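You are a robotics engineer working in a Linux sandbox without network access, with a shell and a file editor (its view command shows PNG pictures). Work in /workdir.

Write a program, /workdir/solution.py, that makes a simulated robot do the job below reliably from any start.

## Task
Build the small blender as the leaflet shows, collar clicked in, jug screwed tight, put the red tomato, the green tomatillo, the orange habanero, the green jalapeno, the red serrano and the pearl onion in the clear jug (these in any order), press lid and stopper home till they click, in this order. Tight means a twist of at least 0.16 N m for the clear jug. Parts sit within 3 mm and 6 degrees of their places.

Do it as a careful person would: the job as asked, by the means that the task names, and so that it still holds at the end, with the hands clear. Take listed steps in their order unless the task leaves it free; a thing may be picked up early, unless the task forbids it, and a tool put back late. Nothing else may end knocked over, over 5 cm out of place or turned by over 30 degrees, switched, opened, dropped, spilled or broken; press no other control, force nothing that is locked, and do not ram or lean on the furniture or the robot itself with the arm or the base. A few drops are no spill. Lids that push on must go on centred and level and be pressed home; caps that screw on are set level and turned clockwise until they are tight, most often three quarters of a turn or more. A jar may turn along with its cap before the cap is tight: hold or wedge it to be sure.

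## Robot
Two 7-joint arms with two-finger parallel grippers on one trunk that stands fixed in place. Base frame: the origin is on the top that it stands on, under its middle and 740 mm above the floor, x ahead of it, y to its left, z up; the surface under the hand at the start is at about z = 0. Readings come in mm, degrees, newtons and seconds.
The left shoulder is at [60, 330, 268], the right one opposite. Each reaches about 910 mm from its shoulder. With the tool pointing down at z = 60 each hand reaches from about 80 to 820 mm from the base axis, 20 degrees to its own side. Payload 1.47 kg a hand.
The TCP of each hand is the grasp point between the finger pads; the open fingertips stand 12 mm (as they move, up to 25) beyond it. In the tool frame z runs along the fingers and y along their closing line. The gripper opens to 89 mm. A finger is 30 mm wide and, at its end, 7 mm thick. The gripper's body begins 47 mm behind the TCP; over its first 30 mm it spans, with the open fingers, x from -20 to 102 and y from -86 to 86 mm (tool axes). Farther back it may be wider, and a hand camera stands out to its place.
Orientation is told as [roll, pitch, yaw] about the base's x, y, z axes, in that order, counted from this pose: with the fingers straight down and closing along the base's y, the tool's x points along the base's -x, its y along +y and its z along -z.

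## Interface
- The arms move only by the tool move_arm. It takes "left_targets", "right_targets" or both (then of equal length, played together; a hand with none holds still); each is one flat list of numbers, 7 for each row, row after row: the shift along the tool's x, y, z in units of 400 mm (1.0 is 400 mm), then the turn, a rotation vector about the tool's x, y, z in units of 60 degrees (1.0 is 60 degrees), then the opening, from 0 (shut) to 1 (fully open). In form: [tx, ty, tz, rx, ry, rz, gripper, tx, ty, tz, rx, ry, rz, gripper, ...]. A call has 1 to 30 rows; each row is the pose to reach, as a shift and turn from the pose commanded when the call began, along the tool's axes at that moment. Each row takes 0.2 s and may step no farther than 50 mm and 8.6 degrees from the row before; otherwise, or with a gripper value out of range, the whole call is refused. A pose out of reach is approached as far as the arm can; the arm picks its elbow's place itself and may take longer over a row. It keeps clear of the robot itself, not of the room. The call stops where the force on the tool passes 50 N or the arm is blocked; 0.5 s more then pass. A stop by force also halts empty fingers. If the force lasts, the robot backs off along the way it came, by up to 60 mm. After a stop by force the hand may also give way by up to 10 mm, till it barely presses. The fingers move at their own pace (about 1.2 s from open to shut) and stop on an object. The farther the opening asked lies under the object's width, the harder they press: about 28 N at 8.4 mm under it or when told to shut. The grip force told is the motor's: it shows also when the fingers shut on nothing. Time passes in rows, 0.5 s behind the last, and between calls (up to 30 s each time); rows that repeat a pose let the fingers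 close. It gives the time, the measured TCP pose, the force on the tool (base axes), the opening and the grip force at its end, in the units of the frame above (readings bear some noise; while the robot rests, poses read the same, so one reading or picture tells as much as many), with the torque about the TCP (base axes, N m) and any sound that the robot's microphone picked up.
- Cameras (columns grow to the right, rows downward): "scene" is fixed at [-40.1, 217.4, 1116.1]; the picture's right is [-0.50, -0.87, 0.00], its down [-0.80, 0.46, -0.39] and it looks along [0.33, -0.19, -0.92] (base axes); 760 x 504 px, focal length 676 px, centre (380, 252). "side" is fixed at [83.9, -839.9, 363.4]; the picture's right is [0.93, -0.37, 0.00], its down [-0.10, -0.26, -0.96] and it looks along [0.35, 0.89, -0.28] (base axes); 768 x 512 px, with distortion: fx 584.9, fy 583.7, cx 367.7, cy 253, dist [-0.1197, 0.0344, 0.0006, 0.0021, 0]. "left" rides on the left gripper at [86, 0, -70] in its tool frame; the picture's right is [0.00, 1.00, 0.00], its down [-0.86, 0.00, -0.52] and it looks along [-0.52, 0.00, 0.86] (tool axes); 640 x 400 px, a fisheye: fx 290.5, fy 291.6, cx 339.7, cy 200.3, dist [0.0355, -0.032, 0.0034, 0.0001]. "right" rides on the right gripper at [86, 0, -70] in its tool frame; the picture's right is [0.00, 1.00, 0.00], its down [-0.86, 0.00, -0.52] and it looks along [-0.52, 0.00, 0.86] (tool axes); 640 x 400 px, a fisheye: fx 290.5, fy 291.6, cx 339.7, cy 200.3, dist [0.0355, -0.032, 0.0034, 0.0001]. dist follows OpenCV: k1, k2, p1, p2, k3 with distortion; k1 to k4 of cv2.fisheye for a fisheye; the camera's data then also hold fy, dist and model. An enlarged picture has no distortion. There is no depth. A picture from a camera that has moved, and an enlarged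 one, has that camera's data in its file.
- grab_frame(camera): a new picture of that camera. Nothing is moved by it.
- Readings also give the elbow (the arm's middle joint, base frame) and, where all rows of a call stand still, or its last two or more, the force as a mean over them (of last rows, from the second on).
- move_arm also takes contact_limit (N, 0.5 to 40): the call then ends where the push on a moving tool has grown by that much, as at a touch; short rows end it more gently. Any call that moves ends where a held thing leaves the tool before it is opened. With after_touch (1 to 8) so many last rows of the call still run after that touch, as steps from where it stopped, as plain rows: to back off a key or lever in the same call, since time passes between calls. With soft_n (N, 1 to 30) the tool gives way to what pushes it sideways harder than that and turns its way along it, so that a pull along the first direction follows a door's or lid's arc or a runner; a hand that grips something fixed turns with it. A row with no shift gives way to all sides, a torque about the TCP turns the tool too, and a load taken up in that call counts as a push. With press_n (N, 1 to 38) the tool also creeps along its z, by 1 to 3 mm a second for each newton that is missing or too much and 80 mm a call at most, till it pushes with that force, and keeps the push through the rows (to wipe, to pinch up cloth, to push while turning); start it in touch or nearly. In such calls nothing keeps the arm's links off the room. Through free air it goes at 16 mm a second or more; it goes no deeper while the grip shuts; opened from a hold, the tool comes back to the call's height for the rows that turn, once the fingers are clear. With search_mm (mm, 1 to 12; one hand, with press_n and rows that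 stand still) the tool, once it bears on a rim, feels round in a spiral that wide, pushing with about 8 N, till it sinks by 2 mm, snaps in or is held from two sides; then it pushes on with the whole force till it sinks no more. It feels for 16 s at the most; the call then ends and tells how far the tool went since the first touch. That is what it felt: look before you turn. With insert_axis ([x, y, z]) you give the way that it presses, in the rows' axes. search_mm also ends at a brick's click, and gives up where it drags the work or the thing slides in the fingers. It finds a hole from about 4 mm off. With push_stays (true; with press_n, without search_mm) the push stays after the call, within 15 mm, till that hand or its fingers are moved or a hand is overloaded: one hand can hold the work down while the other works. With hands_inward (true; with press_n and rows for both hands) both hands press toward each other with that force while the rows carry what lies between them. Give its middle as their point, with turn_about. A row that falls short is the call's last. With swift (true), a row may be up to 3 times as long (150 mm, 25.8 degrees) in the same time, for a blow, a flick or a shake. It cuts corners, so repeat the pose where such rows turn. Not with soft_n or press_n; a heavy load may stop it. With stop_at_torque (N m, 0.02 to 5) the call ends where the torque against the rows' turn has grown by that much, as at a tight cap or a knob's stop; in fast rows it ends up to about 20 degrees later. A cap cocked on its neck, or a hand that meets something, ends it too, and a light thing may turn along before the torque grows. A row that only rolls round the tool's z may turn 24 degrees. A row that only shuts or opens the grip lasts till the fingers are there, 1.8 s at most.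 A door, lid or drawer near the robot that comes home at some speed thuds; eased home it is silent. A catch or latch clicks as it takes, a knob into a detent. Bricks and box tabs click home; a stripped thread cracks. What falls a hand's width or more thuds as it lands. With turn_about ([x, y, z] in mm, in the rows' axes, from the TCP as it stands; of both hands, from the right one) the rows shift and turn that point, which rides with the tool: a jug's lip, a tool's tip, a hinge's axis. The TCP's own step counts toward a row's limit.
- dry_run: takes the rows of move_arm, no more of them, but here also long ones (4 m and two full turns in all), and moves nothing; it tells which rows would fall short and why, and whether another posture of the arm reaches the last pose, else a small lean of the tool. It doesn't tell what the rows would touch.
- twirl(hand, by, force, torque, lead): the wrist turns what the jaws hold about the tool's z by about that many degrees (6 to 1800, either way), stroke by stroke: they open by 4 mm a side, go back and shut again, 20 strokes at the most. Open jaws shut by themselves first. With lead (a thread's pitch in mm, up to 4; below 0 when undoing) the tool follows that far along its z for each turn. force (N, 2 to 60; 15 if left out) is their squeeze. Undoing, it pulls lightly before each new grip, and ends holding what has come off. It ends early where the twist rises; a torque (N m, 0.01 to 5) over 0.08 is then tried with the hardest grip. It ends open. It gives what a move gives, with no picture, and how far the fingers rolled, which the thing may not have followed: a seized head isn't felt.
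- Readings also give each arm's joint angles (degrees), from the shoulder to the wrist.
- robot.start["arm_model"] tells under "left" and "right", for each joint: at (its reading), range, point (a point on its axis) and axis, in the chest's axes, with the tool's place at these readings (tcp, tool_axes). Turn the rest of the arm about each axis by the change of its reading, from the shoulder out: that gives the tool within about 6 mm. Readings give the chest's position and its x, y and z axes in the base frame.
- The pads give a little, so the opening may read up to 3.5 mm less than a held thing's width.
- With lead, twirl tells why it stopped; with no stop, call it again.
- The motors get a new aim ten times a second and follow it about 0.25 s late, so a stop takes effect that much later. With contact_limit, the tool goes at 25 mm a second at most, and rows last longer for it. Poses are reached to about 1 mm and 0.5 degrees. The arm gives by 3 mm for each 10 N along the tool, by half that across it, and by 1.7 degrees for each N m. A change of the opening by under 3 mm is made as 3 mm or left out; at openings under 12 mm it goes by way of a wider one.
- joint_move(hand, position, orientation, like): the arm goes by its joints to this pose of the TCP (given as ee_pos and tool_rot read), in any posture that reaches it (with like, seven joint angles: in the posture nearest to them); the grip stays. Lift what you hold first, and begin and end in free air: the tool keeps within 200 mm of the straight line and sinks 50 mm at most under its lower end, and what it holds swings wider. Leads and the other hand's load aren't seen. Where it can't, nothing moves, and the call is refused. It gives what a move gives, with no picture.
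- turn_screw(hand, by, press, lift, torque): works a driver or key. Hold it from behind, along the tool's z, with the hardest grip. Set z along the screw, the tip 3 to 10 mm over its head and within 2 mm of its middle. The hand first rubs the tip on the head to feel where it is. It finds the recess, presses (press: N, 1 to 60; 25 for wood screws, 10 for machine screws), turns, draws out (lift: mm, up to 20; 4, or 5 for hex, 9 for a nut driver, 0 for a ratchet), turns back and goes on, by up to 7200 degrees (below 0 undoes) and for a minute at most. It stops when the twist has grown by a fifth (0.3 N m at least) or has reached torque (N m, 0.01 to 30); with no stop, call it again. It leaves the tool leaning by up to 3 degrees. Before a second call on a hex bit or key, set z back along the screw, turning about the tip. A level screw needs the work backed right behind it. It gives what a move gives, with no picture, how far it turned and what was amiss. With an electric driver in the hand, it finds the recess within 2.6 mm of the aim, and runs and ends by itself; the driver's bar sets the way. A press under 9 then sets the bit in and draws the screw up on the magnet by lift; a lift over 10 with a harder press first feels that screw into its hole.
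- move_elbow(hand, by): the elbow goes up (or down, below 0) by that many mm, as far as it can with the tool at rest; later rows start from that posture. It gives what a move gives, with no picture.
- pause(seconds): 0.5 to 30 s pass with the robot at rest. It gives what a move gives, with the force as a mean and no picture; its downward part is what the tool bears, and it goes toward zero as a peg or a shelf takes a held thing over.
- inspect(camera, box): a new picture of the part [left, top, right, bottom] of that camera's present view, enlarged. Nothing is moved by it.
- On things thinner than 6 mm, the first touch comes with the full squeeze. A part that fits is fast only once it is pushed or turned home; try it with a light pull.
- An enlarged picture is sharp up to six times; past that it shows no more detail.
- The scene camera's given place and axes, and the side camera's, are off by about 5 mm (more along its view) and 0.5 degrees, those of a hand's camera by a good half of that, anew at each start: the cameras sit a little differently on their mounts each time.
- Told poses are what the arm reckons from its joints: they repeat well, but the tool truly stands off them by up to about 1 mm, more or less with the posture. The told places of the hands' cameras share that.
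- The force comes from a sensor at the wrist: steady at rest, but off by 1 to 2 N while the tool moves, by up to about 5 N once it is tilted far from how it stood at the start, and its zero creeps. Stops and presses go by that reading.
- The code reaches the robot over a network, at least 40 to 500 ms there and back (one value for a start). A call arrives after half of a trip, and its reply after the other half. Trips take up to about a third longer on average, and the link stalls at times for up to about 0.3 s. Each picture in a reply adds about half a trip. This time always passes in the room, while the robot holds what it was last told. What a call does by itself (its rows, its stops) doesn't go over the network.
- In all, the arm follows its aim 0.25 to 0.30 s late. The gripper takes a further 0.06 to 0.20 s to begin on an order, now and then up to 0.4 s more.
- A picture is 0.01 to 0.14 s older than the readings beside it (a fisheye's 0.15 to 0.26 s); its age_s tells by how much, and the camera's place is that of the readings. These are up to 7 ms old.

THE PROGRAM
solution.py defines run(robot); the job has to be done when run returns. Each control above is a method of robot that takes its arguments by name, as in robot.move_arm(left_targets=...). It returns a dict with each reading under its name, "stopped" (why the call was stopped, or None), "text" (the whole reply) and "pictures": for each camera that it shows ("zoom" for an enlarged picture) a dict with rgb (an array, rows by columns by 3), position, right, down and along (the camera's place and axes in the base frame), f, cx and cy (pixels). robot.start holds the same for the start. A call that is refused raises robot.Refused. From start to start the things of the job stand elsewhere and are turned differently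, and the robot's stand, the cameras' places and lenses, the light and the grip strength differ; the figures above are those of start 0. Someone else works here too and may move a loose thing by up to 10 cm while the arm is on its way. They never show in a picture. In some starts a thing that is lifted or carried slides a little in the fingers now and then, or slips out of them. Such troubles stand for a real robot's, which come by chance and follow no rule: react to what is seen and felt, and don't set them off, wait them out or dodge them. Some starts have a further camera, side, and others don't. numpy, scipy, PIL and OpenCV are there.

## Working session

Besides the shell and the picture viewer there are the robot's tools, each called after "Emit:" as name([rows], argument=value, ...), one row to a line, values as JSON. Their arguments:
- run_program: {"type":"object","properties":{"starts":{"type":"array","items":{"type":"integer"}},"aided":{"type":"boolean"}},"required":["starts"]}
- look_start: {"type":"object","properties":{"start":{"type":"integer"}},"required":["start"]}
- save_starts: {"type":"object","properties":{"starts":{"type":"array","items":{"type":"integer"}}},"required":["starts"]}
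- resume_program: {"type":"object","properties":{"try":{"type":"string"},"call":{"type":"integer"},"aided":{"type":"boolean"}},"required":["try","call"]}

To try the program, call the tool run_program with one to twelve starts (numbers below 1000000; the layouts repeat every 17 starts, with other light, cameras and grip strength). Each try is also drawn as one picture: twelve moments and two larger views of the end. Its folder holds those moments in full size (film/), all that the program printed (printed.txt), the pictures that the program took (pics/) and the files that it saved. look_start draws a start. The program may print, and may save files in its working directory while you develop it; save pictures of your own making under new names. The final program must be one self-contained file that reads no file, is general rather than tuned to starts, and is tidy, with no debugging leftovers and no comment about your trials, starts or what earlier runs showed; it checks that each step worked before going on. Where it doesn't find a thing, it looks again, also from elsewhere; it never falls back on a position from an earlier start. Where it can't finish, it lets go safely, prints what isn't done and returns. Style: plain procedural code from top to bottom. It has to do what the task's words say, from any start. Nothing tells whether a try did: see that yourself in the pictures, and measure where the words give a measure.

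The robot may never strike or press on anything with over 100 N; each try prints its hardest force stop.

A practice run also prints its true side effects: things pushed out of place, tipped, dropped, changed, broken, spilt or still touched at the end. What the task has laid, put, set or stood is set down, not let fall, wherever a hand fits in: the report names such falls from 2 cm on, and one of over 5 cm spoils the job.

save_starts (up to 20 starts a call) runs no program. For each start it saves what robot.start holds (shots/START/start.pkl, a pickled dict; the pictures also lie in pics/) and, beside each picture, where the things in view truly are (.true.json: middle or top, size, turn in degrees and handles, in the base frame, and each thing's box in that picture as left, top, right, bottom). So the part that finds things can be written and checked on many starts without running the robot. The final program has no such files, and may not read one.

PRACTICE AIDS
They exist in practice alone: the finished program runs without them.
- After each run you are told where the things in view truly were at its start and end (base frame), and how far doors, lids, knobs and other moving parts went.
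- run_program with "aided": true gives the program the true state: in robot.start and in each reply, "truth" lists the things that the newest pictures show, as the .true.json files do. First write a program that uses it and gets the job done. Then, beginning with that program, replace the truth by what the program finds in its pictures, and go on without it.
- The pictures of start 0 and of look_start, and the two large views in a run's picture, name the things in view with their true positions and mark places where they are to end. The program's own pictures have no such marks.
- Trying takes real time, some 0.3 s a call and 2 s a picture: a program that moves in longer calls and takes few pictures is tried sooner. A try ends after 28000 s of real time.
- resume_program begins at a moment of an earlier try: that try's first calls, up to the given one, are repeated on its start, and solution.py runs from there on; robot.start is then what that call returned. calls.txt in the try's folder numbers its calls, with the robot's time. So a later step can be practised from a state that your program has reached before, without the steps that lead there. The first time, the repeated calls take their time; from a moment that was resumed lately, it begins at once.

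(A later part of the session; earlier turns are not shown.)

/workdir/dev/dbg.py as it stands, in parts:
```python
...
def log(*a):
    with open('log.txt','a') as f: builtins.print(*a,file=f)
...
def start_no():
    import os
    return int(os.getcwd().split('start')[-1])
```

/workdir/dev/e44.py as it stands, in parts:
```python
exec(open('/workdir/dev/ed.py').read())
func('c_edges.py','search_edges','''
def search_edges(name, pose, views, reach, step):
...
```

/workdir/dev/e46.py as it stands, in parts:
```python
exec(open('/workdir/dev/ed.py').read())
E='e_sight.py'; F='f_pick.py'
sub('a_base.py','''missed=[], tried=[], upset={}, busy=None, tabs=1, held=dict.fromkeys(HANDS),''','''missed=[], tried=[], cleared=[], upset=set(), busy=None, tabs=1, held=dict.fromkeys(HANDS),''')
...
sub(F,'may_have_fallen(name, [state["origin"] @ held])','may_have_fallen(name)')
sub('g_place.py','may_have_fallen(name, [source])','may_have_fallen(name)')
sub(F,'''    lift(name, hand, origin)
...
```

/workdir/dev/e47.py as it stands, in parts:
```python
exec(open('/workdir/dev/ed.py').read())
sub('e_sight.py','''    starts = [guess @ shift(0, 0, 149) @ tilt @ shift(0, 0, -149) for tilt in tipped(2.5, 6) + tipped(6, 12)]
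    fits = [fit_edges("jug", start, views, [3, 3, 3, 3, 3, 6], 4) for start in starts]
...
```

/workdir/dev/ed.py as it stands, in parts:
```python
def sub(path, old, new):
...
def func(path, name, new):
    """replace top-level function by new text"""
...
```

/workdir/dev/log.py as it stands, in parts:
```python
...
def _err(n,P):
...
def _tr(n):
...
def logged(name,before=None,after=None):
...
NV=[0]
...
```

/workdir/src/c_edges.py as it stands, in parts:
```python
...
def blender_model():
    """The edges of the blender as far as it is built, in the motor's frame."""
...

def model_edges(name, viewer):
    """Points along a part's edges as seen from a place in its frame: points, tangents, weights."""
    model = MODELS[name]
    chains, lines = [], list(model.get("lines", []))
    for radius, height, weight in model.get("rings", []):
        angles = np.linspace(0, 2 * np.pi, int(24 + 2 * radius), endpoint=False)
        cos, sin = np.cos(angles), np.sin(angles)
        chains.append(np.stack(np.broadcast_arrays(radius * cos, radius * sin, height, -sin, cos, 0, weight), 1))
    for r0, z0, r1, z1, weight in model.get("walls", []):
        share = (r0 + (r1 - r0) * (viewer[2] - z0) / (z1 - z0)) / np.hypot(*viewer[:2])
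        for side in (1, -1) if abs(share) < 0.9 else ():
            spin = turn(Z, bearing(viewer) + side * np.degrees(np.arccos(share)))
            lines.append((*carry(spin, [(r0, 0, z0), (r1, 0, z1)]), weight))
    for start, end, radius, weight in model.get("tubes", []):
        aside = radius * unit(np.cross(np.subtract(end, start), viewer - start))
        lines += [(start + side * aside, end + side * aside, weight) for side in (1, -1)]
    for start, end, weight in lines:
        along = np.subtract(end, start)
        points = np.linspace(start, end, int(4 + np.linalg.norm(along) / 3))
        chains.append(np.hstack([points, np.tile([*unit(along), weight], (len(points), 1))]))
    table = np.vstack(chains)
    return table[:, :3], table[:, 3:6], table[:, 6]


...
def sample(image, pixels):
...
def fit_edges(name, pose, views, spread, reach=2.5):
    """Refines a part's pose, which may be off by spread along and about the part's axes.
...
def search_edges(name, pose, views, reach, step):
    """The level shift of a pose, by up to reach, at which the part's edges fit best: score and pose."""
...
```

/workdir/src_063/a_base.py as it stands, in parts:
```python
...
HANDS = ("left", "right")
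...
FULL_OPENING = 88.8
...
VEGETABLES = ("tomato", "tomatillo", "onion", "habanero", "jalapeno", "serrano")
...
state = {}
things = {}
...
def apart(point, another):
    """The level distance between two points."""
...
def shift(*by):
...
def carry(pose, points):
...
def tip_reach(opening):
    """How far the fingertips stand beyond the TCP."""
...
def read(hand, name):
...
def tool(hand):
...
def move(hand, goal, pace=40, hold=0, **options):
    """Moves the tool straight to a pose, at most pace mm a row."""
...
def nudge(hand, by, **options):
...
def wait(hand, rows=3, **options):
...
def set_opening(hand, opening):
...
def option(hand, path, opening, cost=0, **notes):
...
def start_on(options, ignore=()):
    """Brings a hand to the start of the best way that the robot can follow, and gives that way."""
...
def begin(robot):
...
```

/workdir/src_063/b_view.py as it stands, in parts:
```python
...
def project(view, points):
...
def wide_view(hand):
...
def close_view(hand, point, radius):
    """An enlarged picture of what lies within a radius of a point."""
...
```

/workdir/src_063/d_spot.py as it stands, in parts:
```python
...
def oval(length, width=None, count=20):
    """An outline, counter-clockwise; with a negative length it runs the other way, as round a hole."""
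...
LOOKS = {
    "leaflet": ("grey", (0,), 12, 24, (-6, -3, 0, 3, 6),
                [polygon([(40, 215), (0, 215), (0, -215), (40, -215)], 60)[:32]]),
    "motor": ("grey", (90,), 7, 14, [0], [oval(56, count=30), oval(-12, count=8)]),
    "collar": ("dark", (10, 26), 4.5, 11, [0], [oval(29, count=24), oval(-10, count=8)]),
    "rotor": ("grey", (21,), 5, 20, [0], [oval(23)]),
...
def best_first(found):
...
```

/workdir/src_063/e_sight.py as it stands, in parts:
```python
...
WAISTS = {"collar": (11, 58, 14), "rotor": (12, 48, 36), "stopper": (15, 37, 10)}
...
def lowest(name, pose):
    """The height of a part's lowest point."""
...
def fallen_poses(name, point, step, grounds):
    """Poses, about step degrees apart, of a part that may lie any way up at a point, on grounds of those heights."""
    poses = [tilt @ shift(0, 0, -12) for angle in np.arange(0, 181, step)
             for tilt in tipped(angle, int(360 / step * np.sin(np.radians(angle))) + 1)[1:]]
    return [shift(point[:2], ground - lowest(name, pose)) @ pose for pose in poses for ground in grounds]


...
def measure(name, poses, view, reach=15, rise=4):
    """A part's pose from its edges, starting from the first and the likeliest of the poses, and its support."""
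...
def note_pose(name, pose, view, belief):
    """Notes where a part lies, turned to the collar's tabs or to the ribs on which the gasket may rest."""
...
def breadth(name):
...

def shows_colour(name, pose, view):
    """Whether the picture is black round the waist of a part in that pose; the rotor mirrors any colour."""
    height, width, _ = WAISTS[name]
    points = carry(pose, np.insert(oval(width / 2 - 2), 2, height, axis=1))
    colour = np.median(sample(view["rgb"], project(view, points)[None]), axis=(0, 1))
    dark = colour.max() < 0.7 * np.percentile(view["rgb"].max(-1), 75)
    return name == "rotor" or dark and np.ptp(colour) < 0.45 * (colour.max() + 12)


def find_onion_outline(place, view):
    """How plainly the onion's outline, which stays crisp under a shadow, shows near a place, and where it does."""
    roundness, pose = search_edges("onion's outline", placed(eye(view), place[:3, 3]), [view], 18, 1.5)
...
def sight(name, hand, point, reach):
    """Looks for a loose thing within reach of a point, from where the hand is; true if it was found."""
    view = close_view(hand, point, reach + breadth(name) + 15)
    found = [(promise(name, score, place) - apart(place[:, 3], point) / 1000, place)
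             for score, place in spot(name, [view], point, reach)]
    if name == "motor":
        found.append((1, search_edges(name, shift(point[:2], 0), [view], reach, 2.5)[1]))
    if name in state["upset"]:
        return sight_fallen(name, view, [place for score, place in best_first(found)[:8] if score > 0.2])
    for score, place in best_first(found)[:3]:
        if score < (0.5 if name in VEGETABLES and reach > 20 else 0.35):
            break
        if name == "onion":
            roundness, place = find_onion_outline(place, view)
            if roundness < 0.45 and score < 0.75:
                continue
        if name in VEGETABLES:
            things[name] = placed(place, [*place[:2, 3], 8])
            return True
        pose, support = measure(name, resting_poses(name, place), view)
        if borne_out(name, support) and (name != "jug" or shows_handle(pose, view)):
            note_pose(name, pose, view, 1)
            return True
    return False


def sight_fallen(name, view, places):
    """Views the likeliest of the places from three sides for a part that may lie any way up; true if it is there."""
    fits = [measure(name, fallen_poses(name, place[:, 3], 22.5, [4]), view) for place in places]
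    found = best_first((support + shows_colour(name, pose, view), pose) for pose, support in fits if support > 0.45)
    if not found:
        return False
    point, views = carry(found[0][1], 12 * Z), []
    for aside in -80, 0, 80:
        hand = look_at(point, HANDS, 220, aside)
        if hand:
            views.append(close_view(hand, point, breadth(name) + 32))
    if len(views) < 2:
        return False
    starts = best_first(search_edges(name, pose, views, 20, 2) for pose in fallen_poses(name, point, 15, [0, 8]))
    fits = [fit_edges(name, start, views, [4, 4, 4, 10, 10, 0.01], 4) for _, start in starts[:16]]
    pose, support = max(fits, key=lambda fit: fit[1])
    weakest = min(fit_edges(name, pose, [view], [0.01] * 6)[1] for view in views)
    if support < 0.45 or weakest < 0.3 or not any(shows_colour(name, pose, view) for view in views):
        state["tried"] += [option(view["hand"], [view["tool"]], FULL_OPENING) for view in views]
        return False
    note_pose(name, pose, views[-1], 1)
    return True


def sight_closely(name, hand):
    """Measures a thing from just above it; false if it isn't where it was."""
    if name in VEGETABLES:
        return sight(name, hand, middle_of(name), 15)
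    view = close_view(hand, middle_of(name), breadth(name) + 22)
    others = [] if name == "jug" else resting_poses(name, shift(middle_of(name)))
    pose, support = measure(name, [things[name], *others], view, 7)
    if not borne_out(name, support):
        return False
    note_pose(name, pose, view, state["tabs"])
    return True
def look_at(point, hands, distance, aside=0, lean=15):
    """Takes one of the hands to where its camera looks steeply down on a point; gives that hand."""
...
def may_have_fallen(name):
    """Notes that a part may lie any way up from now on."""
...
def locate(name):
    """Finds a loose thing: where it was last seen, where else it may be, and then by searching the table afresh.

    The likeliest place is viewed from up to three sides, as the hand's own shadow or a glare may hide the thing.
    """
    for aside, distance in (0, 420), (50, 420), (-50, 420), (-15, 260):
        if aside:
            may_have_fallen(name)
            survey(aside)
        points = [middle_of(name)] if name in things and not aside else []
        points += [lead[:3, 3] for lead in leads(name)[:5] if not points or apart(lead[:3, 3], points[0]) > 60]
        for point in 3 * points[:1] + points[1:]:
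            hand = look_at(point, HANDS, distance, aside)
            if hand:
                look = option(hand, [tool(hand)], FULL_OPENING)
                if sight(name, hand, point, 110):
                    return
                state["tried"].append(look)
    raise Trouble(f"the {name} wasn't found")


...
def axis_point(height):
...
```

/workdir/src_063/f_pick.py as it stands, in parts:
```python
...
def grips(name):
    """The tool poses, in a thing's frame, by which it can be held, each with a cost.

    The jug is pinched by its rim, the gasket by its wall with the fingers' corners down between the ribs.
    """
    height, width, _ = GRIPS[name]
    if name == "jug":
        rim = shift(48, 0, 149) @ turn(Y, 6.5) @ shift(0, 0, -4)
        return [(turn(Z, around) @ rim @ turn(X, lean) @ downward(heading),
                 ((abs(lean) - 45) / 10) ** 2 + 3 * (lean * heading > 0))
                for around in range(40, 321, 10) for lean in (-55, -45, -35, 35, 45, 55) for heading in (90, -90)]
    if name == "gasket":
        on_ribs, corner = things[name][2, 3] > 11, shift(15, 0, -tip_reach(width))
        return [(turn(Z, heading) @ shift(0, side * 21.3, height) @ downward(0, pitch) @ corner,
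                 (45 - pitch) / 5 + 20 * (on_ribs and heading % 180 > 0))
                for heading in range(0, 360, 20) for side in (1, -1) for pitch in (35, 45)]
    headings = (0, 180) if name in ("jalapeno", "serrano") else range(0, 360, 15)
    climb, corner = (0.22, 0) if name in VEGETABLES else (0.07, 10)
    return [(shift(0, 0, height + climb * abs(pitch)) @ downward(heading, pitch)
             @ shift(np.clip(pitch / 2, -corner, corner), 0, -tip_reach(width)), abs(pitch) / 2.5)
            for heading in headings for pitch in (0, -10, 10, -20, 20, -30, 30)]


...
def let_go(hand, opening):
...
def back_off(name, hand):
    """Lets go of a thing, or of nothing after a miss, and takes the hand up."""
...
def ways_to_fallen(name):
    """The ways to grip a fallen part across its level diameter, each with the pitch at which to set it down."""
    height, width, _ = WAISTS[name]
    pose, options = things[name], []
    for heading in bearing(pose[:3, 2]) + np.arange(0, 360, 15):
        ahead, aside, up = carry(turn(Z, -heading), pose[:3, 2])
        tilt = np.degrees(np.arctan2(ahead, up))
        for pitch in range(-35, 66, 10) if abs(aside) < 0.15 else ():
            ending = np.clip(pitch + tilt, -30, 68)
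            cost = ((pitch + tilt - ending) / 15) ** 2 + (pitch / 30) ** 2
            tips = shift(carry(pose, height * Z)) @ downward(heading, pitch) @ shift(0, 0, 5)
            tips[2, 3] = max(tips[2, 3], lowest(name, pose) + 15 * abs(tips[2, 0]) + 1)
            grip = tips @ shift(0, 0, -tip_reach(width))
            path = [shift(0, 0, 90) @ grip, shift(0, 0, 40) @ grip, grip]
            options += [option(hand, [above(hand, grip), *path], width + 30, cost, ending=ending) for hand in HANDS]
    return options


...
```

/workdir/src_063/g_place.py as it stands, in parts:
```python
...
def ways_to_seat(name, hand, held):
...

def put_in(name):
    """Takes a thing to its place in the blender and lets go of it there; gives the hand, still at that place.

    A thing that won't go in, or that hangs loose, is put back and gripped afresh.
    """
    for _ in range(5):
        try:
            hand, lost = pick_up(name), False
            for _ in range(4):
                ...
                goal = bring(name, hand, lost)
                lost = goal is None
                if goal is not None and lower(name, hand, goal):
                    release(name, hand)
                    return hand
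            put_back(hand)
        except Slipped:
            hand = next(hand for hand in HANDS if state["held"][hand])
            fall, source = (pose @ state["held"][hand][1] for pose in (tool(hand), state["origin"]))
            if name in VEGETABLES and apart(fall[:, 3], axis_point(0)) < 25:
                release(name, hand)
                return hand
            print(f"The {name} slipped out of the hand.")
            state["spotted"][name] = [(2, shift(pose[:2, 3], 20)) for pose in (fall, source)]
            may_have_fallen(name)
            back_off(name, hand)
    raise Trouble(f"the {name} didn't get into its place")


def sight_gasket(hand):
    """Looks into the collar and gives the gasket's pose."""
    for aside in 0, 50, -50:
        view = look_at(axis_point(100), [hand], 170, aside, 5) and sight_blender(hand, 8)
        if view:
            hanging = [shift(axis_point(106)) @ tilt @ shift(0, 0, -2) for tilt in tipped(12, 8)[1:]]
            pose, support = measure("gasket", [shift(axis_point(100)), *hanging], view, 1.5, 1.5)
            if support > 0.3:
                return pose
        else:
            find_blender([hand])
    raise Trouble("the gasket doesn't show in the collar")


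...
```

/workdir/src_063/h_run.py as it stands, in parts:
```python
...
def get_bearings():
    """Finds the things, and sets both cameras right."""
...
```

```bash
cd /workdir && cat > dev/e53.py <<'EOF'
exec(open('/workdir/dev/ed.py').read())
E,F,G='e_sight.py','f_pick.py','g_place.py'
sub('c_edges.py','''def model_edges(''','''def blender_top():
    return max(top for *_, top in blender_model()["solid"])


def model_edges(''')
sub(E,''''stopper": (15, 37, 10)}
'''[1:],''''stopper": (15, 37, 10)}

# How high the lowest point of a part may be once it has landed on the blender.
PERCHES = {"collar": (92, 103), "rotor": (86, 94, 102), "gasket": (100, 106, 112), "lid": (248, 256, 264),
           "stopper": (259, 266, 274)}
'''[1:])
sub(E,'for angle in np.arange(0, 181, step)','for angle in np.arange(0, 181 if name in WAISTS else 46, step)')
func(E,'shows_colour','''
def shows_colour(name, pose, view):
    """Whether, if a part is black, the picture is black round its waist in that pose."""
    if LOOKS[name][0] != "dark":
        return True
    height, width, _ = WAISTS[name]
    points = carry(pose, np.insert(oval(width / 2 - 2), 2, height, axis=1))
    colour = np.median(sample(view["rgb"], project(view, points)[None]), axis=(0, 1))
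    dark = colour.max() < 0.7 * np.percentile(view["rgb"].max(-1), 75)
    return (dark or pose[2, 3] > 80) and np.ptp(colour) < 0.45 * (colour.max() + 12)
''')
func(E,'sight_fallen','''
def sight_fallen(name, view, places):
    """Checks the likeliest of the places on the table for a part that may lie any way up; true if it is there."""
    fits = [measure(name, fallen_poses(name, place[:, 3], 22.5, [4]), view) for place in places]
    found = best_first((support + shows_colour(name, pose, view), pose) for pose, support in fits if support > 0.45)
    return bool(found) and sight_from_sides(name, carry(found[0][1], 12 * Z), (0, 8), 20, 0.45)


def sight_perched(name, point):
    """If a place is over the blender, checks whether a part has landed on top of it; true if so."""
    if name not in PERCHES or apart(point, axis_point(0)) > 90:
        return False
    return sight_from_sides(name, axis_point(blender_top() + 5), PERCHES[name], 36, 0.55)


def sight_from_sides(name, point, grounds, reach, least):
    """Views a point from three sides for a part that lies any way up within reach; true if it has the least support."""
    views = []
    for aside in -80, 0, 80:
        hand = look_at(point, HANDS, 220, aside)
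        if hand:
            views.append(close_view(hand, point, breadth(name) + reach + 12))
    if len(views) < 2:
        return False
    starts = [search_edges(name, pose, views, reach, reach / 10) for pose in fallen_poses(name, point, 15, grounds)]
    fits = [fit_edges(name, start, views, [4, 4, 4, 10, 10, 0.01], 4) for _, start in best_first(starts)[:16]]
    pose, support = max(fits, key=lambda fit: fit[1])
    weakest = min(fit_edges(name, pose, [view], [0.01] * 6)[1] for view in views)
    if support < least or weakest < 0.3 or not any(shows_colour(name, pose, view) for view in views):
        state["tried"] += [option(view["hand"], [view["tool"]], FULL_OPENING) for view in views]
        return False
    note_pose(name, pose, views[-1], 1)
    return True
''')
sub(E,'''        for point in 3 * points[:1] + points[1:]:
''','''        for point in 3 * points[:1] + points[1:]:
            if sight_perched(name, point):
                return
''')
sub(F,'''        on_ribs, corner = things[name][2, 3] > 11, shift(15, 0, -tip_reach(width))
''','''        level, corner = things[name][2, 3], shift(15, 0, -tip_reach(width))
        on_ribs, height = 11 < level < 80, height if level < 80 else 1
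''')
sub(F,'''    pose, options = things[name], []
''','''    pose, options = things[name], []
    ground = blender_top() if pose[2, 3] > 80 else lowest(name, pose)
''')
sub(F,'max(tips[2, 3], lowest(name, pose) + 15','max(tips[2, 3], ground + 15')
sub(G,'''            fall, source = (pose @ state["held"][hand][1] for pose in (tool(hand), state["origin"]))
            if name in VEGETABLES and apart(fall[:, 3], axis_point(0)) < 25:
''','''            fall, source = ((pose @ state["held"][hand][1])[:2, 3] for pose in (tool(hand), state["origin"]))
            if name in VEGETABLES and apart(fall, axis_point(0)) < 25:
''')
sub(G,'''[(2, shift(pose[:2, 3], 20)) for pose in (fall, source)]
            may_have_fallen(name)
            back_off(name, hand)
''','''[(4, shift(fall, 20)), (2, shift(source, 20))]
            may_have_fallen(name)
            back_off(name, hand)
            if name == "gasket" and sight_perched(name, fall) and gasket_is_in():
                state["built"].append(name)
                return hand
''')
sub(G,'''def put_in(''','''def gasket_is_in():
    """Whether the gasket lies or hangs in the collar."""
    return apart(things["gasket"][:, 3], axis_point(0)) < 8 and lowest("gasket", things["gasket"]) < 110


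def put_in(''')
sub(G,'if support > 0.3:','if support > 0.42:')
EOF
python3 dev/e53.py && diff -r src src_063 | head -40
cat > dev/f4.py <<'EOF'
# dev: parts slip over the blender; the program's own recovery has to cope
_bring=bring; DONE=set()
def bring(name,hand,checked):
    if name in DONE or name not in PLAN: return _bring(name,hand,checked)
    DONE.add(name); held=state['held'][hand]
    way=start_on(ways_to_seat(name,hand,held[1]),state['built'])
    off=RNG.normal(0,8,2); z=RNG.uniform(way['path'][1][2,3],way['path'][0][2,3])
    P=shift(off,0)@way['path'][1]; P[2,3]=z; move(hand,P); state['heard']=''
    let_go(hand,read(hand,'grip_width')+5); wait(hand,10); nudge(hand,25*Z); set_opening(hand,0); wide_view(hand)
    log('DROPPED',name,'off',off,'fall %.0f'%(z-way['path'][2][2,3]),repr(state['heard']),'rel',np.array(RAW[name]['centre'])-axis_point(0),_tr(name))
    state['held'][hand]=held
    raise Slipped
logged('sight_from_sides',after=lambda r,n,p,*a:f"#{NV[0]} at {p} {r} {_err(n,things.get(n))} {_tr(n)}")
def three(tag,name):
    p=axis_point(blender_top()+5)
    for aside in -80,0,80:
        hand=look_at(p,HANDS,220,aside)
        TAG.append(tag+' '+name); close_view(hand,p,breadth(name)+48); TAG.pop()
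def run(robot):
    global RNG,PLAN
    begin(robot); get_bearings(); RNG=np.random.default_rng(start_no()+SEED); PLAN=PLANS[start_no()].split()
    try:
        for name in 'collar','rotor','gasket','jug','lid','stopper':
            state['tried'].clear()
            if name in ('lid','stopper'): three('empty',name)
            globals()['fit_'+name]()
            log('RESULT',name,_tr(name))
            if name==PLAN[-1]: break
    except Exception: log('RESULT FAIL',traceback.format_exc())
EOF
cat > dev/f4a.py <<'EOF'
SEED=1
PLANS={216:'collar gasket lid stopper',219:'collar gasket lid stopper',221:'collar gasket lid stopper',222:'collar gasket lid stopper',164:'lid stopper',170:'lid stopper'}
EOF
./mk.sh log f4 f4a
```

```text
diff -r src/c_edges.py src_063/c_edges.py
74,77d73
< def blender_top():
<     return max(top for *_, top in blender_model()["solid"])
< 
< 
diff -r src/e_sight.py src_063/e_sight.py
8,11d7
< # How high the lowest point of a part may be once it has landed on the blender.
< PERCHES = {"collar": (92, 103), "rotor": (86, 94, 102), "gasket": (100, 106, 112), "lid": (248, 256, 264),
<            "stopper": (259, 266, 274)}
< 
26c22
<     poses = [tilt @ shift(0, 0, -12) for angle in np.arange(0, 181 if name in WAISTS else 46, step)
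---
>     poses = [tilt @ shift(0, 0, -12) for angle in np.arange(0, 181, step)
102,104c98
<     """Whether, if a part is black, the picture is black round its waist in that pose."""
<     if LOOKS[name][0] != "dark":
<         return True
---
>     """Whether the picture is black round the waist of a part in that pose; the rotor mirrors any colour."""
109c103
<     return (dark or pose[2, 3] > 80) and np.ptp(colour) < 0.45 * (colour.max() + 12)
---
>     return name == "rotor" or dark and np.ptp(colour) < 0.45 * (colour.max() + 12)
154c148
<     """Checks the likeliest of the places on the table for a part that may lie any way up; true if it is there."""
---
>     """Views the likeliest of the places from three sides for a part that may lie any way up; true if it is there."""
157,162c151
<     return bool(found) and sight_from_sides(name, carry(found[0][1], 12 * Z), (0, 8), 20, 0.45)
< 
< 
< def sight_perched(name, point):
<     """If a place is over the blender, checks whether a part has landed on top of it; true if so."""
<     if name not in PERCHES or apart(point, axis_point(0)) > 90:
---
>     if not found:
164,169c153
```

Emit:
run_program(starts=[216,219,221,222,164,170], aided=true)

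```text
start 216: the program ran to its end; ended at 2061 s after 1116 calls; force stops 0; side effects: none; picture: runs/065_start216/film.png
truly, at the start (base frame, mm): teal motor unit middle [399.0, 74.0, 52.0], turned -54.0 degrees; steel rotor middle [248.0, 439.0, 27.0], turned 28.0 degrees; red gasket middle [274.0, 331.0, 18.0], turned -87.0 degrees; black jug collar middle [236.0, 241.0, 18.0], turned 31.0 degrees; clear jug middle [510.0, 398.0, 41.0], turned 15.0 degrees; red tomato middle [445.0, -402.0, 26.0], turned -36.0 degrees; mini jug top [478.0, 435.0, 50.0], turned 15.0 degrees; green tomatillo middle [427.0, -332.0, 23.0], turned -36.0 degrees; orange habanero middle [377.0, -419.0, 23.0], turned -36.0 degrees; green jalapeno middle [300.0, -440.0, 16.0], turned 22.0 degrees; red serrano middle [281.0, -370.0, 14.0], turned 3.0 degrees; pearl onion middle [360.0, -351.0, 24.0], turned -76.0 degrees; teal jug lid middle [366.0, -234.0, 22.0], turned 104.0 degrees; black lid stopper middle [244.0, -284.0, 20.0], turned 104.0 degrees; blender leaflet middle [624.0, 63.0, 133.0], turned -89.0 degrees; yellow prep board middle [355.0, 350.0, 10.0], turned -87.0 degrees
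truly, at the end (base frame, mm): teal motor unit middle [406.0, 74.0, 52.0], turned -64.0 degrees; steel rotor middle [409.0, 75.0, 105.0], turned -50.0 degrees; red gasket middle [411.0, 75.0, 102.0], turned -115.0 degrees; black jug collar middle [410.0, 75.0, 102.0], turned 116.0 degrees; clear jug middle [399.0, 95.0, 179.0], turned 117.0 degrees; red tomato middle [445.0, -402.0, 26.0], turned -36.0 degrees; mini jug top [410.0, 75.0, 136.0], turned 117.0 degrees; green tomatillo middle [427.0, -332.0, 23.0], turned -36.0 degrees; orange habanero middle [377.0, -419.0, 23.0], turned -36.0 degrees; green jalapeno middle [300.0, -440.0, 16.0], turned 22.0 degrees; red serrano middle [281.0, -370.0, 14.0], turned 3.0 degrees; pearl onion middle [360.0, -351.0, 24.0], turned -76.0 degrees; teal jug lid middle [410.0, 75.0, 260.0], turned 60.0 degrees; black lid stopper middle [410.0, 75.0, 276.0], turned -46.0 degrees; blender leaflet middle [624.0, 63.0, 133.0], turned -89.0 degrees; grey prep board middle [325.0, -321.0, 4.0], turned 104.0 degrees
truly, parts that move: window handle turns from 0 (shut) to 90 (open) degrees: 0 at the start, 0 to 0 on the way, 0 at the end
The collar slipped out of the hand.
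The gasket slipped out of the hand.
The lid slipped out of the hand.
The stopper slipped out of the hand.

start 219: the program ran to its end; ended at 1847 s after 947 calls; force stops 0; side effects: none; picture: runs/065_start219/film.png
truly, at the start (base frame, mm): teal motor unit middle [387.0, 184.0, 52.0], turned -179.0 degrees; steel rotor middle [242.0, 513.0, 27.0], turned 164.0 degrees; red gasket middle [288.0, 430.0, 18.0], turned -90.0 degrees; black jug collar middle [253.0, 343.0, 18.0], turned 9.0 degrees; clear jug middle [411.0, 392.0, 45.0], turned -92.0 degrees; red tomato middle [153.0, -132.0, 26.0], turned -168.0 degrees; mini jug top [455.0, 412.0, 50.0], turned -92.0 degrees; green tomatillo middle [217.0, -165.0, 23.0], turned -168.0 degrees; orange habanero middle [185.0, -70.0, 23.0], turned -168.0 degrees; green jalapeno middle [221.0, 2.0, 16.0], turned -109.0 degrees; red serrano middle [286.0, -30.0, 14.0], turned -129.0 degrees; pearl onion middle [248.0, -102.0, 24.0], turned 152.0 degrees; teal jug lid middle [332.0, -184.0, 22.0], turned -28.0 degrees; black lid stopper middle [374.0, -59.0, 20.0], turned -28.0 degrees; grey prep board middle [293.0, -96.0, 4.0], turned -28.0 degrees; blender leaflet middle [617.0, 205.0, 133.0], turned -89.0 degrees
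truly, at the end (base frame, mm): teal motor unit middle [387.0, 183.0, 52.0], turned 177.0 degrees; steel rotor middle [387.0, 181.0, 105.0], turned 74.0 degrees; red gasket middle [386.0, 181.0, 102.0], turned 145.0 degrees; black jug collar middle [387.0, 180.0, 102.0], turned -4.0 degrees; clear jug middle [367.0, 170.0, 179.0], turned -152.0 degrees; red tomato middle [153.0, -132.0, 26.0], turned -168.0 degrees; mini jug top [387.0, 180.0, 136.0], turned -152.0 degrees; green tomatillo middle [217.0, -165.0, 23.0], turned -168.0 degrees; orange habanero middle [185.0, -70.0, 23.0], turned -168.0 degrees; green jalapeno middle [221.0, 2.0, 16.0], turned -109.0 degrees; red serrano middle [286.0, -30.0, 14.0], turned -129.0 degrees; pearl onion middle [248.0, -102.0, 24.0], turned 152.0 degrees; teal jug lid middle [387.0, 180.0, 260.0], turned -89.0 degrees; black lid stopper middle [387.0, 180.0, 276.0], turned 139.0 degrees; blender leaflet middle [617.0, 205.0, 133.0], turned -89.0 degrees; yellow prep board middle [370.0, 445.0, 10.0], turned -90.0 degrees
truly, parts that move: window sash turns from 0 (shut) to 80 (open) degrees: 0 at the start, 0 to 0 on the way, 0 at the end
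The collar slipped out of the hand.
The gasket slipped out of the hand.
The lid slipped out of the hand.
The stopper slipped out of the hand.

start 221: the program ran to its end; ended at 1978 s after 993 calls; force stops 0; side effects: none; picture: runs/065_start221/film.png
truly, at the start (base frame, mm): teal motor unit middle [314.0, 85.0, 52.0], turned -72.0 degrees; steel rotor middle [447.0, 267.0, 27.0], turned 71.0 degrees; red gasket middle [288.0, 330.0, 18.0], turned -90.0 degrees; black jug collar middle [202.0, 312.0, 14.0], turned 176.0 degrees; clear jug middle [426.0, 470.0, 44.0], turned 42.0 degrees; red tomato middle [246.0, -355.0, 26.0], turned -122.0 degrees; mini jug top [381.0, 487.0, 50.0], turned 42.0 degrees; green tomatillo middle [314.0, -333.0, 23.0], turned -122.0 degrees; orange habanero middle [225.0, -289.0, 23.0], turned -123.0 degrees; green jalapeno middle [199.0, -212.0, 16.0], turned -64.0 degrees; red serrano middle [267.0, -189.0, 14.0], turned -83.0 degrees; pearl onion middle [292.0, -267.0, 24.0], turned -162.0 degrees; teal jug lid middle [409.0, -266.0, 22.0], turned 18.0 degrees; black lid stopper middle [350.0, -148.0, 20.0], turned 18.0 degrees; yellow prep board middle [370.0, 345.0, 10.0], turned -90.0 degrees; blender leaflet middle [620.0, 103.0, 133.0], turned -88.0 degrees
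truly, at the end (base frame, mm): teal motor unit middle [315.0, 85.0, 52.0], turned -73.0 degrees; steel rotor middle [319.0, 87.0, 105.0], turned 53.0 degrees; red gasket middle [318.0, 86.0, 102.0], turned -49.0 degrees; black jug collar middle [318.0, 86.0, 102.0], turned 105.0 degrees; clear jug middle [306.0, 104.0, 179.0], turned 124.0 degrees; red tomato middle [246.0, -355.0, 26.0], turned -122.0 degrees; mini jug top [318.0, 86.0, 136.0], turned 124.0 degrees; green tomatillo middle [314.0, -333.0, 23.0], turned -122.0 degrees; orange habanero middle [225.0, -289.0, 23.0], turned -123.0 degrees; green jalapeno middle [199.0, -212.0, 16.0], turned -64.0 degrees; red serrano middle [267.0, -189.0, 14.0], turned -83.0 degrees; pearl onion middle [292.0, -267.0, 24.0], turned -162.0 degrees; teal jug lid middle [318.0, 86.0, 260.0], turned 132.0 degrees; black lid stopper middle [512.0, -101.0, 19.0], turned -9.0 degrees; yellow prep board middle [370.0, 345.0, 10.0], turned -90.0 degrees; blender leaflet middle [620.0, 103.0, 133.0], turned -88.0 degrees
truly, parts that move: window handle turns from 0 (shut) to 90 (open) degrees: 0 at the start, 0 to 0 on the way, 0 at the end
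The collar slipped out of the hand.
The gasket slipped out of the hand.
The lid slipped out of the hand.
The stopper slipped out of the hand.

start 222: the program ran to its end; ended at 1782 s after 949 calls; force stops 0; side effects: mini stopper on the floor; picture: runs/065_start222/film.png
truly, at the start (base frame, mm): teal motor unit middle [402.0, -176.0, 52.0], turned 10.0 degrees; steel rotor middle [468.0, 58.0, 27.0], turned 179.0 degrees; red gasket middle [295.0, 72.0, 18.0], turned -89.0 degrees; black jug collar middle [203.0, 32.0, 10.0], turned -56.0 degrees; clear jug middle [456.0, 194.0, 44.0], turned -78.0 degrees; red tomato middle [264.0, -424.0, 26.0], turned 103.0 degrees; mini jug top [494.0, 225.0, 50.0], turned -78.0 degrees; green tomatillo middle [232.0, -488.0, 23.0], turned 103.0 degrees; orange habanero middle [326.0, -455.0, 23.0], turned 103.0 degrees; green jalapeno middle [399.0, -491.0, 16.0], turned 161.0 degrees; red serrano middle [368.0, -555.0, 14.0], turned 142.0 degrees; pearl onion middle [295.0, -519.0, 24.0], turned 63.0 degrees; teal jug lid middle [214.0, -603.0, 22.0], turned -117.0 degrees; black lid stopper middle [339.0, -644.0, 20.0], turned -117.0 degrees; yellow prep board middle [376.0, 88.0, 10.0], turned -89.0 degrees; blender leaflet middle [630.0, -158.0, 133.0], turned -90.0 degrees
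truly, at the end (base frame, mm): teal motor unit middle [400.0, -178.0, 52.0], turned 7.0 degrees; steel rotor middle [401.0, -174.0, 105.0], turned 141.0 degrees; red gasket middle [400.0, -173.0, 102.0], turned 120.0 degrees; black jug collar middle [400.0, -174.0, 102.0], turned 5.0 degrees; clear jug middle [395.0, -153.0, 179.0], turned 103.0 degrees; red tomato middle [264.0, -424.0, 26.0], turned 103.0 degrees; mini jug top [400.0, -174.0, 136.0], turned 103.0 degrees; green tomatillo middle [232.0, -488.0, 23.0], turned 103.0 degrees; orange habanero middle [326.0, -455.0, 23.0], turned 103.0 degrees; green jalapeno middle [399.0, -491.0, 16.0], turned 161.0 degrees; red serrano middle [368.0, -555.0, 14.0], turned 142.0 degrees; pearl onion middle [295.0, -519.0, 24.0], turned 63.0 degrees; teal jug lid middle [400.0, -174.0, 260.0], turned -160.0 degrees; black lid stopper middle [-477.0, 579.0, -721.0], turned -5.0 degrees; yellow prep board middle [376.0, 88.0, 10.0], turned -89.0 degrees; blender leaflet middle [630.0, -158.0, 133.0], turned -90.0 degrees
The collar slipped out of the hand.
The gasket slipped out of the hand.
The lid slipped out of the hand.
The stopper slipped out of the hand.

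start 164: the program ran to its end; ended at 1165 s after 705 calls; force stops 0; side effects: none; picture: runs/065_start164/film.png
truly, at the start (base frame, mm): teal motor unit middle [408.0, -264.0, 52.0], turned -68.0 degrees; steel rotor middle [334.0, 159.0, 27.0], turned -43.0 degrees; red gasket middle [282.0, 48.0, 18.0], turned -97.0 degrees; black jug collar middle [451.0, -57.0, 18.0], turned 40.0 degrees; clear jug middle [524.0, 160.0, 43.0], turned -20.0 degrees; red tomato middle [217.0, -727.0, 26.0], turned -112.0 degrees; mini jug top [520.0, 208.0, 50.0], turned -20.0 degrees; green tomatillo middle [280.0, -692.0, 23.0], turned -112.0 degrees; orange habanero middle [184.0, -665.0, 23.0], turned -112.0 degrees; green jalapeno middle [145.0, -595.0, 16.0], turned -54.0 degrees; red serrano middle [207.0, -560.0, 14.0], turned -73.0 degrees; pearl onion middle [246.0, -631.0, 24.0], turned -152.0 degrees; teal jug lid middle [360.0, -609.0, 22.0], turned 28.0 degrees; black lid stopper middle [282.0, -503.0, 20.0], turned 28.0 degrees; yellow prep board middle [365.0, 52.0, 10.0], turned -97.0 degrees; blender leaflet middle [630.0, -230.0, 133.0], turned -91.0 degrees
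truly, at the end (base frame, mm): teal motor unit middle [403.0, -263.0, 52.0], turned -77.0 degrees; steel rotor middle [406.0, -263.0, 105.0], turned -105.0 degrees; red gasket middle [408.0, -262.0, 102.0], turned -61.0 degrees; black jug collar middle [407.0, -262.0, 102.0], turned -78.0 degrees; clear jug middle [409.0, -240.0, 179.0], turned 83.0 degrees; red tomato middle [217.0, -727.0, 26.0], turned -112.0 degrees; mini jug top [407.0, -262.0, 136.0], turned 83.0 degrees; green tomatillo middle [280.0, -692.0, 23.0], turned -112.0 degrees; orange habanero middle [184.0, -665.0, 23.0], turned -112.0 degrees; green jalapeno middle [145.0, -595.0, 16.0], turned -54.0 degrees; red serrano middle [207.0, -560.0, 14.0], turned -73.0 degrees; pearl onion middle [246.0, -631.0, 24.0], turned -152.0 degrees; teal jug lid middle [407.0, -262.0, 260.0], turned 6.0 degrees; black lid stopper middle [496.0, -295.0, 12.0], turned 20.0 degrees; blender leaflet middle [630.0, -230.0, 133.0], turned -91.0 degrees; yellow prep board middle [365.0, 52.0, 10.0], turned -97.0 degrees
truly, parts that move: window handle turns from 0 (shut) to 90 (open) degrees: 0 at the start, 0 to 0 on the way, 0 at the end
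The lid slipped out of the hand.
The stopper slipped out of the hand.

start 170: the program ran to its end; ended at 1555 s after 832 calls; force stops 1, the hardest at 85 N; side effects: none; picture: runs/065_start170/film.png
truly, at the start (base frame, mm): teal motor unit middle [314.0, 85.0, 52.0], turned -72.0 degrees; steel rotor middle [447.0, 267.0, 27.0], turned 71.0 degrees; red gasket middle [288.0, 330.0, 18.0], turned -90.0 degrees; black jug collar middle [202.0, 312.0, 14.0], turned 176.0 degrees; clear jug middle [426.0, 470.0, 44.0], turned 42.0 degrees; red tomato middle [246.0, -355.0, 26.0], turned -122.0 degrees; mini jug top [381.0, 487.0, 50.0], turned 42.0 degrees; green tomatillo middle [314.0, -333.0, 23.0], turned -122.0 degrees; orange habanero middle [225.0, -289.0, 23.0], turned -123.0 degrees; green jalapeno middle [199.0, -212.0, 16.0], turned -64.0 degrees; red serrano middle [267.0, -189.0, 14.0], turned -83.0 degrees; pearl onion middle [292.0, -267.0, 24.0], turned -162.0 degrees; teal jug lid middle [409.0, -266.0, 22.0], turned 18.0 degrees; black lid stopper middle [350.0, -148.0, 20.0], turned 18.0 degrees; yellow prep board middle [370.0, 345.0, 10.0], turned -90.0 degrees; blender leaflet middle [620.0, 103.0, 133.0], turned -88.0 degrees
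truly, at the end (base frame, mm): teal motor unit middle [314.0, 86.0, 52.0], turned -82.0 degrees; steel rotor middle [318.0, 86.0, 105.0], turned 40.0 degrees; red gasket middle [319.0, 86.0, 102.0], turned -143.0 degrees; black jug collar middle [318.0, 87.0, 102.0], turned 96.0 degrees; clear jug middle [308.0, 107.0, 179.0], turned 116.0 degrees; red tomato middle [246.0, -355.0, 26.0], turned -122.0 degrees; mini jug top [318.0, 87.0, 136.0], turned 116.0 degrees; green tomatillo middle [314.0, -333.0, 23.0], turned -122.0 degrees; orange habanero middle [225.0, -289.0, 23.0], turned -123.0 degrees; green jalapeno middle [199.0, -212.0, 16.0], turned -64.0 degrees; red serrano middle [267.0, -189.0, 14.0], turned -83.0 degrees; pearl onion middle [292.0, -267.0, 24.0], turned -162.0 degrees; teal jug lid middle [318.0, 87.0, 260.0], turned -25.0 degrees; black lid stopper middle [318.0, 87.0, 276.0], turned -49.0 degrees; blender leaflet middle [620.0, 103.0, 133.0], turned -88.0 degrees
truly, parts that move: window handle turns from 0 (shut) to 90 (open) degrees: 0 at the start, 0 to 0 on the way, 0 at the end
The lid slipped out of the hand.
The stopper slipped out of the hand.
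```

```bash
cd /workdir && ls && ls runs | tail -12 && for s in 170; do echo == $s; grep -n "DROPPED\|RESULT\|Trouble\|sight_from_sides\|BACKOFF\|NO WAY\|stop=" runs/065_start$s/log.txt | grep -v "stop=None" | cut -c1-220 | head -80; done
```

```text
__pycache__
dev
mk.sh
my
pics
runs
shots
solution.py
src
src_044
src_048
src_049
src_050
src_051
src_052
src_056
src_058
src_060
src_063
start0
tools_list.py
064_start216
064_start217
064_start218
064_start219
064_start221
064_start222
065_start164
065_start170
065_start216
065_start219
065_start221
065_start222
== 170
46:RESULT collar TRUE collar [318.0, 86.0, 102.0] yaw 106.0 tilt 0 z [92.0, 112.0]
66:RESULT rotor TRUE rotor [318.0, 85.0, 105.0] yaw 58.0 tilt 0 z [86.0, 123.0]
95:RESULT gasket TRUE gasket [318.0, 85.0, 102.0] yaw -133.0 tilt 2 z [99.0, 105.0]
170:RESULT jug TRUE jug [310.0, 104.0, 179.0] yaw 119.0 tilt 0 z [104.0, 254.0]
179:DROPPED lid off [5.34 0.63] fall 94 '' rel [  3.66  -1.58 264.  ] TRUE lid [322.0, 85.0, 264.0] yaw 64.0 tilt 5 z [244.0, 284.0]
180:BACKOFF 638.7 lid [322.5  88.3 402.6] 0.0 20.1 TRUE lid [322.0, 85.0, 264.0] yaw 64.0 tilt 5 z [244.0, 284.0]
181:   659         sight_from_sides lid: #50 at [318.34  86.58 250.  ] True err [ 0.13 -0.11 -0.34] tilt 4.4/5 TRUE lid [322.0, 85.0, 264.0] yaw 64.0 tilt 5 z [244.0, 284.0]
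203:RESULT lid TRUE lid [321.0, 85.0, 260.0] yaw -22.0 tilt 0 z [246.0, 274.0]
226:DROPPED stopper off [ 2.02 11.4 ] fall 71 'thud' rel [ 10.98 229.11  27.  ] TRUE stopper [332.0, 313.0, 27.0] yaw 178.0 tilt 95 z [4.0, 49.0]
227:BACKOFF 807.5 stopper [322.3  96.6 398.4] 0.0 22.7 TRUE stopper [332.0, 313.0, 27.0] yaw 178.0 tilt 95 z [4.0, 49.0]
228:   828         sight_from_sides stopper: #67 at [321.02  83.89 279.  ] False  TRUE stopper [332.0, 313.0, 27.0] yaw 178.0 tilt 95 z [4.0, 49.0]
237:   878             sight_from_sides stopper: #71 at [315.35 166.63  21.76] True err [ -11.22 -138.33   -7.34] tilt 108.0/95 TRUE stopper [332.0, 313.0, 27.0] yaw 178.0 tilt 95 z [4.0, 49.0]
248:   937             sight_from_sides stopper: #75 at [324.6  164.43  22.95] False err [ -11.22 -138.33   -7.34] tilt 108.0/95 TRUE stopper [332.0, 313.0, 27.0] yaw 179.0 tilt 95 z [4.0, 49.0]
257:   978             sight_from_sides stopper: #79 at [315.62 164.44  22.8 ] True err [ -12.53 -141.34   -3.52] tilt 59.1/95 TRUE stopper [332.0, 313.0, 27.0] yaw 179.0 tilt 95 z [4.0, 49.0]
260:      [move_arm t=1001.7 stop=stopped in row 7 (right hand): the force on the tool passed its limit  reach=False heard=None]
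264:  1021         sight_from_sides stopper: #82 at [321.02  83.89 279.  ] False err [ -12.53 -141.34   -3.52] tilt 59.1/95 TRUE stopper [332.0, 313.0, 27.0] yaw 179.0 tilt 95 z [4.0, 49.0]
284:  1061               start_on : NO WAY of 104
297:  1061               start_on : NO WAY of 104
310:  1061               start_on : NO WAY of 104
311:  1061             sight_from_sides stopper: #83 at [247.98  63.38  25.72] False err [ -12.53 -141.34   -3.52] tilt 59.1/95 TRUE stopper [332.0, 313.0, 27.0] yaw 179.0 tilt 95 z [4.0, 49.0]
314:  1074         sight_from_sides stopper: #86 at [321.02  83.89 279.  ] False err [ -12.53 -141.34   -3.52] tilt 59.1/95 TRUE stopper [332.0, 313.0, 27.0] yaw 179.0 tilt 95 z [4.0, 49.0]
323:  1116               start_on : NO WAY of 104
326:  1116               start_on : NO WAY of 104
329:  1116               start_on : NO WAY of 104
330:  1116             sight_from_sides stopper: #87 at [276.64 156.7   24.41] False err [ -12.53 -141.34   -3.52] tilt 59.1/95 TRUE stopper [332.0, 313.0, 27.0] yaw 179.0 tilt 95 z [4.0, 49.0]
333:  1129         sight_from_sides stopper: #90 at [321.02  83.89 279.  ] False err [ -12.53 -141.34   -3.52] tilt 59.1/95 TRUE stopper [332.0, 313.0, 27.0] yaw 179.0 tilt 95 z [4.0, 49.0]
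354:  1177               start_on : NO WAY of 104
371:  1177               start_on : NO WAY of 104
388:  1177               start_on : NO WAY of 104
389:  1177             sight_from_sides stopper: #91 at [221.8   96.19  22.67] False err [ -12.53 -141.34   -3.52] tilt 59.1/95 TRUE stopper [332.0, 313.0, 27.0] yaw 179.0 tilt 95 z [4.0, 49.0]
392:  1192         sight_from_sides stopper: #94 at [321.02  83.89 279.  ] False err [ -12.53 -141.34   -3.52] tilt 59.1/95 TRUE stopper [332.0, 313.0, 27.0] yaw 179.0 tilt 95 z [4.0, 49.0]
404:  1254             sight_from_sides stopper: #99 at [ 295.11 -266.48   19.42] False err [ -12.53 -141.34   -3.52] tilt 59.1/95 TRUE stopper [332.0, 313.0, 27.0] yaw 179.0 tilt 95 z [4.0, 49.0]
442:  1372             sight_from_sides stopper: #112 at [331.73 308.24  20.86] True err [ 0.28 -0.91 -0.51] tilt 96.3/95 TRUE stopper [332.0, 313.0, 27.0] yaw 179.0 tilt 95 z [4.0, 49.0]
456:  1456             sight_from_sides stopper: #116 at [443.49 269.77  16.89] True err [-0.59 -0.48  0.18] tilt 2.5/0 TRUE stopper [445.0, 271.0, 20.0] yaw -156.0 tilt 0 z [8.0, 32.0]
479:RESULT stopper TRUE stopper [318.0, 87.0, 276.0] yaw -49.0 tilt 0 z [264.0, 288.0]
```

```bash
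cd /workdir && cat mk.sh && wc -l src/*.py && cat dev/f4.py dev/f4a.py | head -170
```

```text
#!/bin/bash
# mk.sh [dev script]: builds solution.py from src/, with the dev helpers if a script is named
cd /workdir
if [ -z "$1" ]; then cat src/*.py > solution.py; else cat src/*.py dev/dbg.py $(for f in "$@"; do echo dev/$f.py; done) > solution.py; fi
python3 -m py_compile solution.py
  452 src/a_base.py
   47 src/b_view.py
  236 src/c_edges.py
  137 src/d_spot.py
  396 src/e_sight.py
  288 src/f_pick.py
  283 src/g_place.py
   92 src/h_run.py
 1931 total
# dev: parts slip over the blender; the program's own recovery has to cope
_bring=bring; DONE=set()
def bring(name,hand,checked):
    if name in DONE or name not in PLAN: return _bring(name,hand,checked)
    DONE.add(name); held=state['held'][hand]
    way=start_on(ways_to_seat(name,hand,held[1]),state['built'])
    off=RNG.normal(0,8,2); z=RNG.uniform(way['path'][1][2,3],way['path'][0][2,3])
    P=shift(off,0)@way['path'][1]; P[2,3]=z; move(hand,P); state['heard']=''
    let_go(hand,read(hand,'grip_width')+5); wait(hand,10); nudge(hand,25*Z); set_opening(hand,0); wide_view(hand)
    log('DROPPED',name,'off',off,'fall %.0f'%(z-way['path'][2][2,3]),repr(state['heard']),'rel',np.array(RAW[name]['centre'])-axis_point(0),_tr(name))
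    state['held'][hand]=held
    raise Slipped
logged('sight_from_sides',after=lambda r,n,p,*a:f"#{NV[0]} at {p} {r} {_err(n,things.get(n))} {_tr(n)}")
def three(tag,name):
    p=axis_point(blender_top()+5)
    for aside in -80,0,80:
        hand=look_at(p,HANDS,220,aside)
        TAG.append(tag+' '+name); close_view(hand,p,breadth(name)+48); TAG.pop()
def run(robot):
    global RNG,PLAN
    begin(robot); get_bearings(); RNG=np.random.default_rng(start_no()+SEED); PLAN=PLANS[start_no()].split()
    try:
        for name in 'collar','rotor','gasket','jug','lid','stopper':
            state['tried'].clear()
            if name in ('lid','stopper'): three('empty',name)
            globals()['fit_'+name]()
            log('RESULT',name,_tr(name))
            if name==PLAN[-1]: break
    except Exception: log('RESULT FAIL',traceback.format_exc())
SEED=1
PLANS={216:'collar gasket lid stopper',219:'collar gasket lid stopper',221:'collar gasket lid stopper',222:'collar gasket lid stopper',164:'lid stopper',170:'lid stopper'}
```

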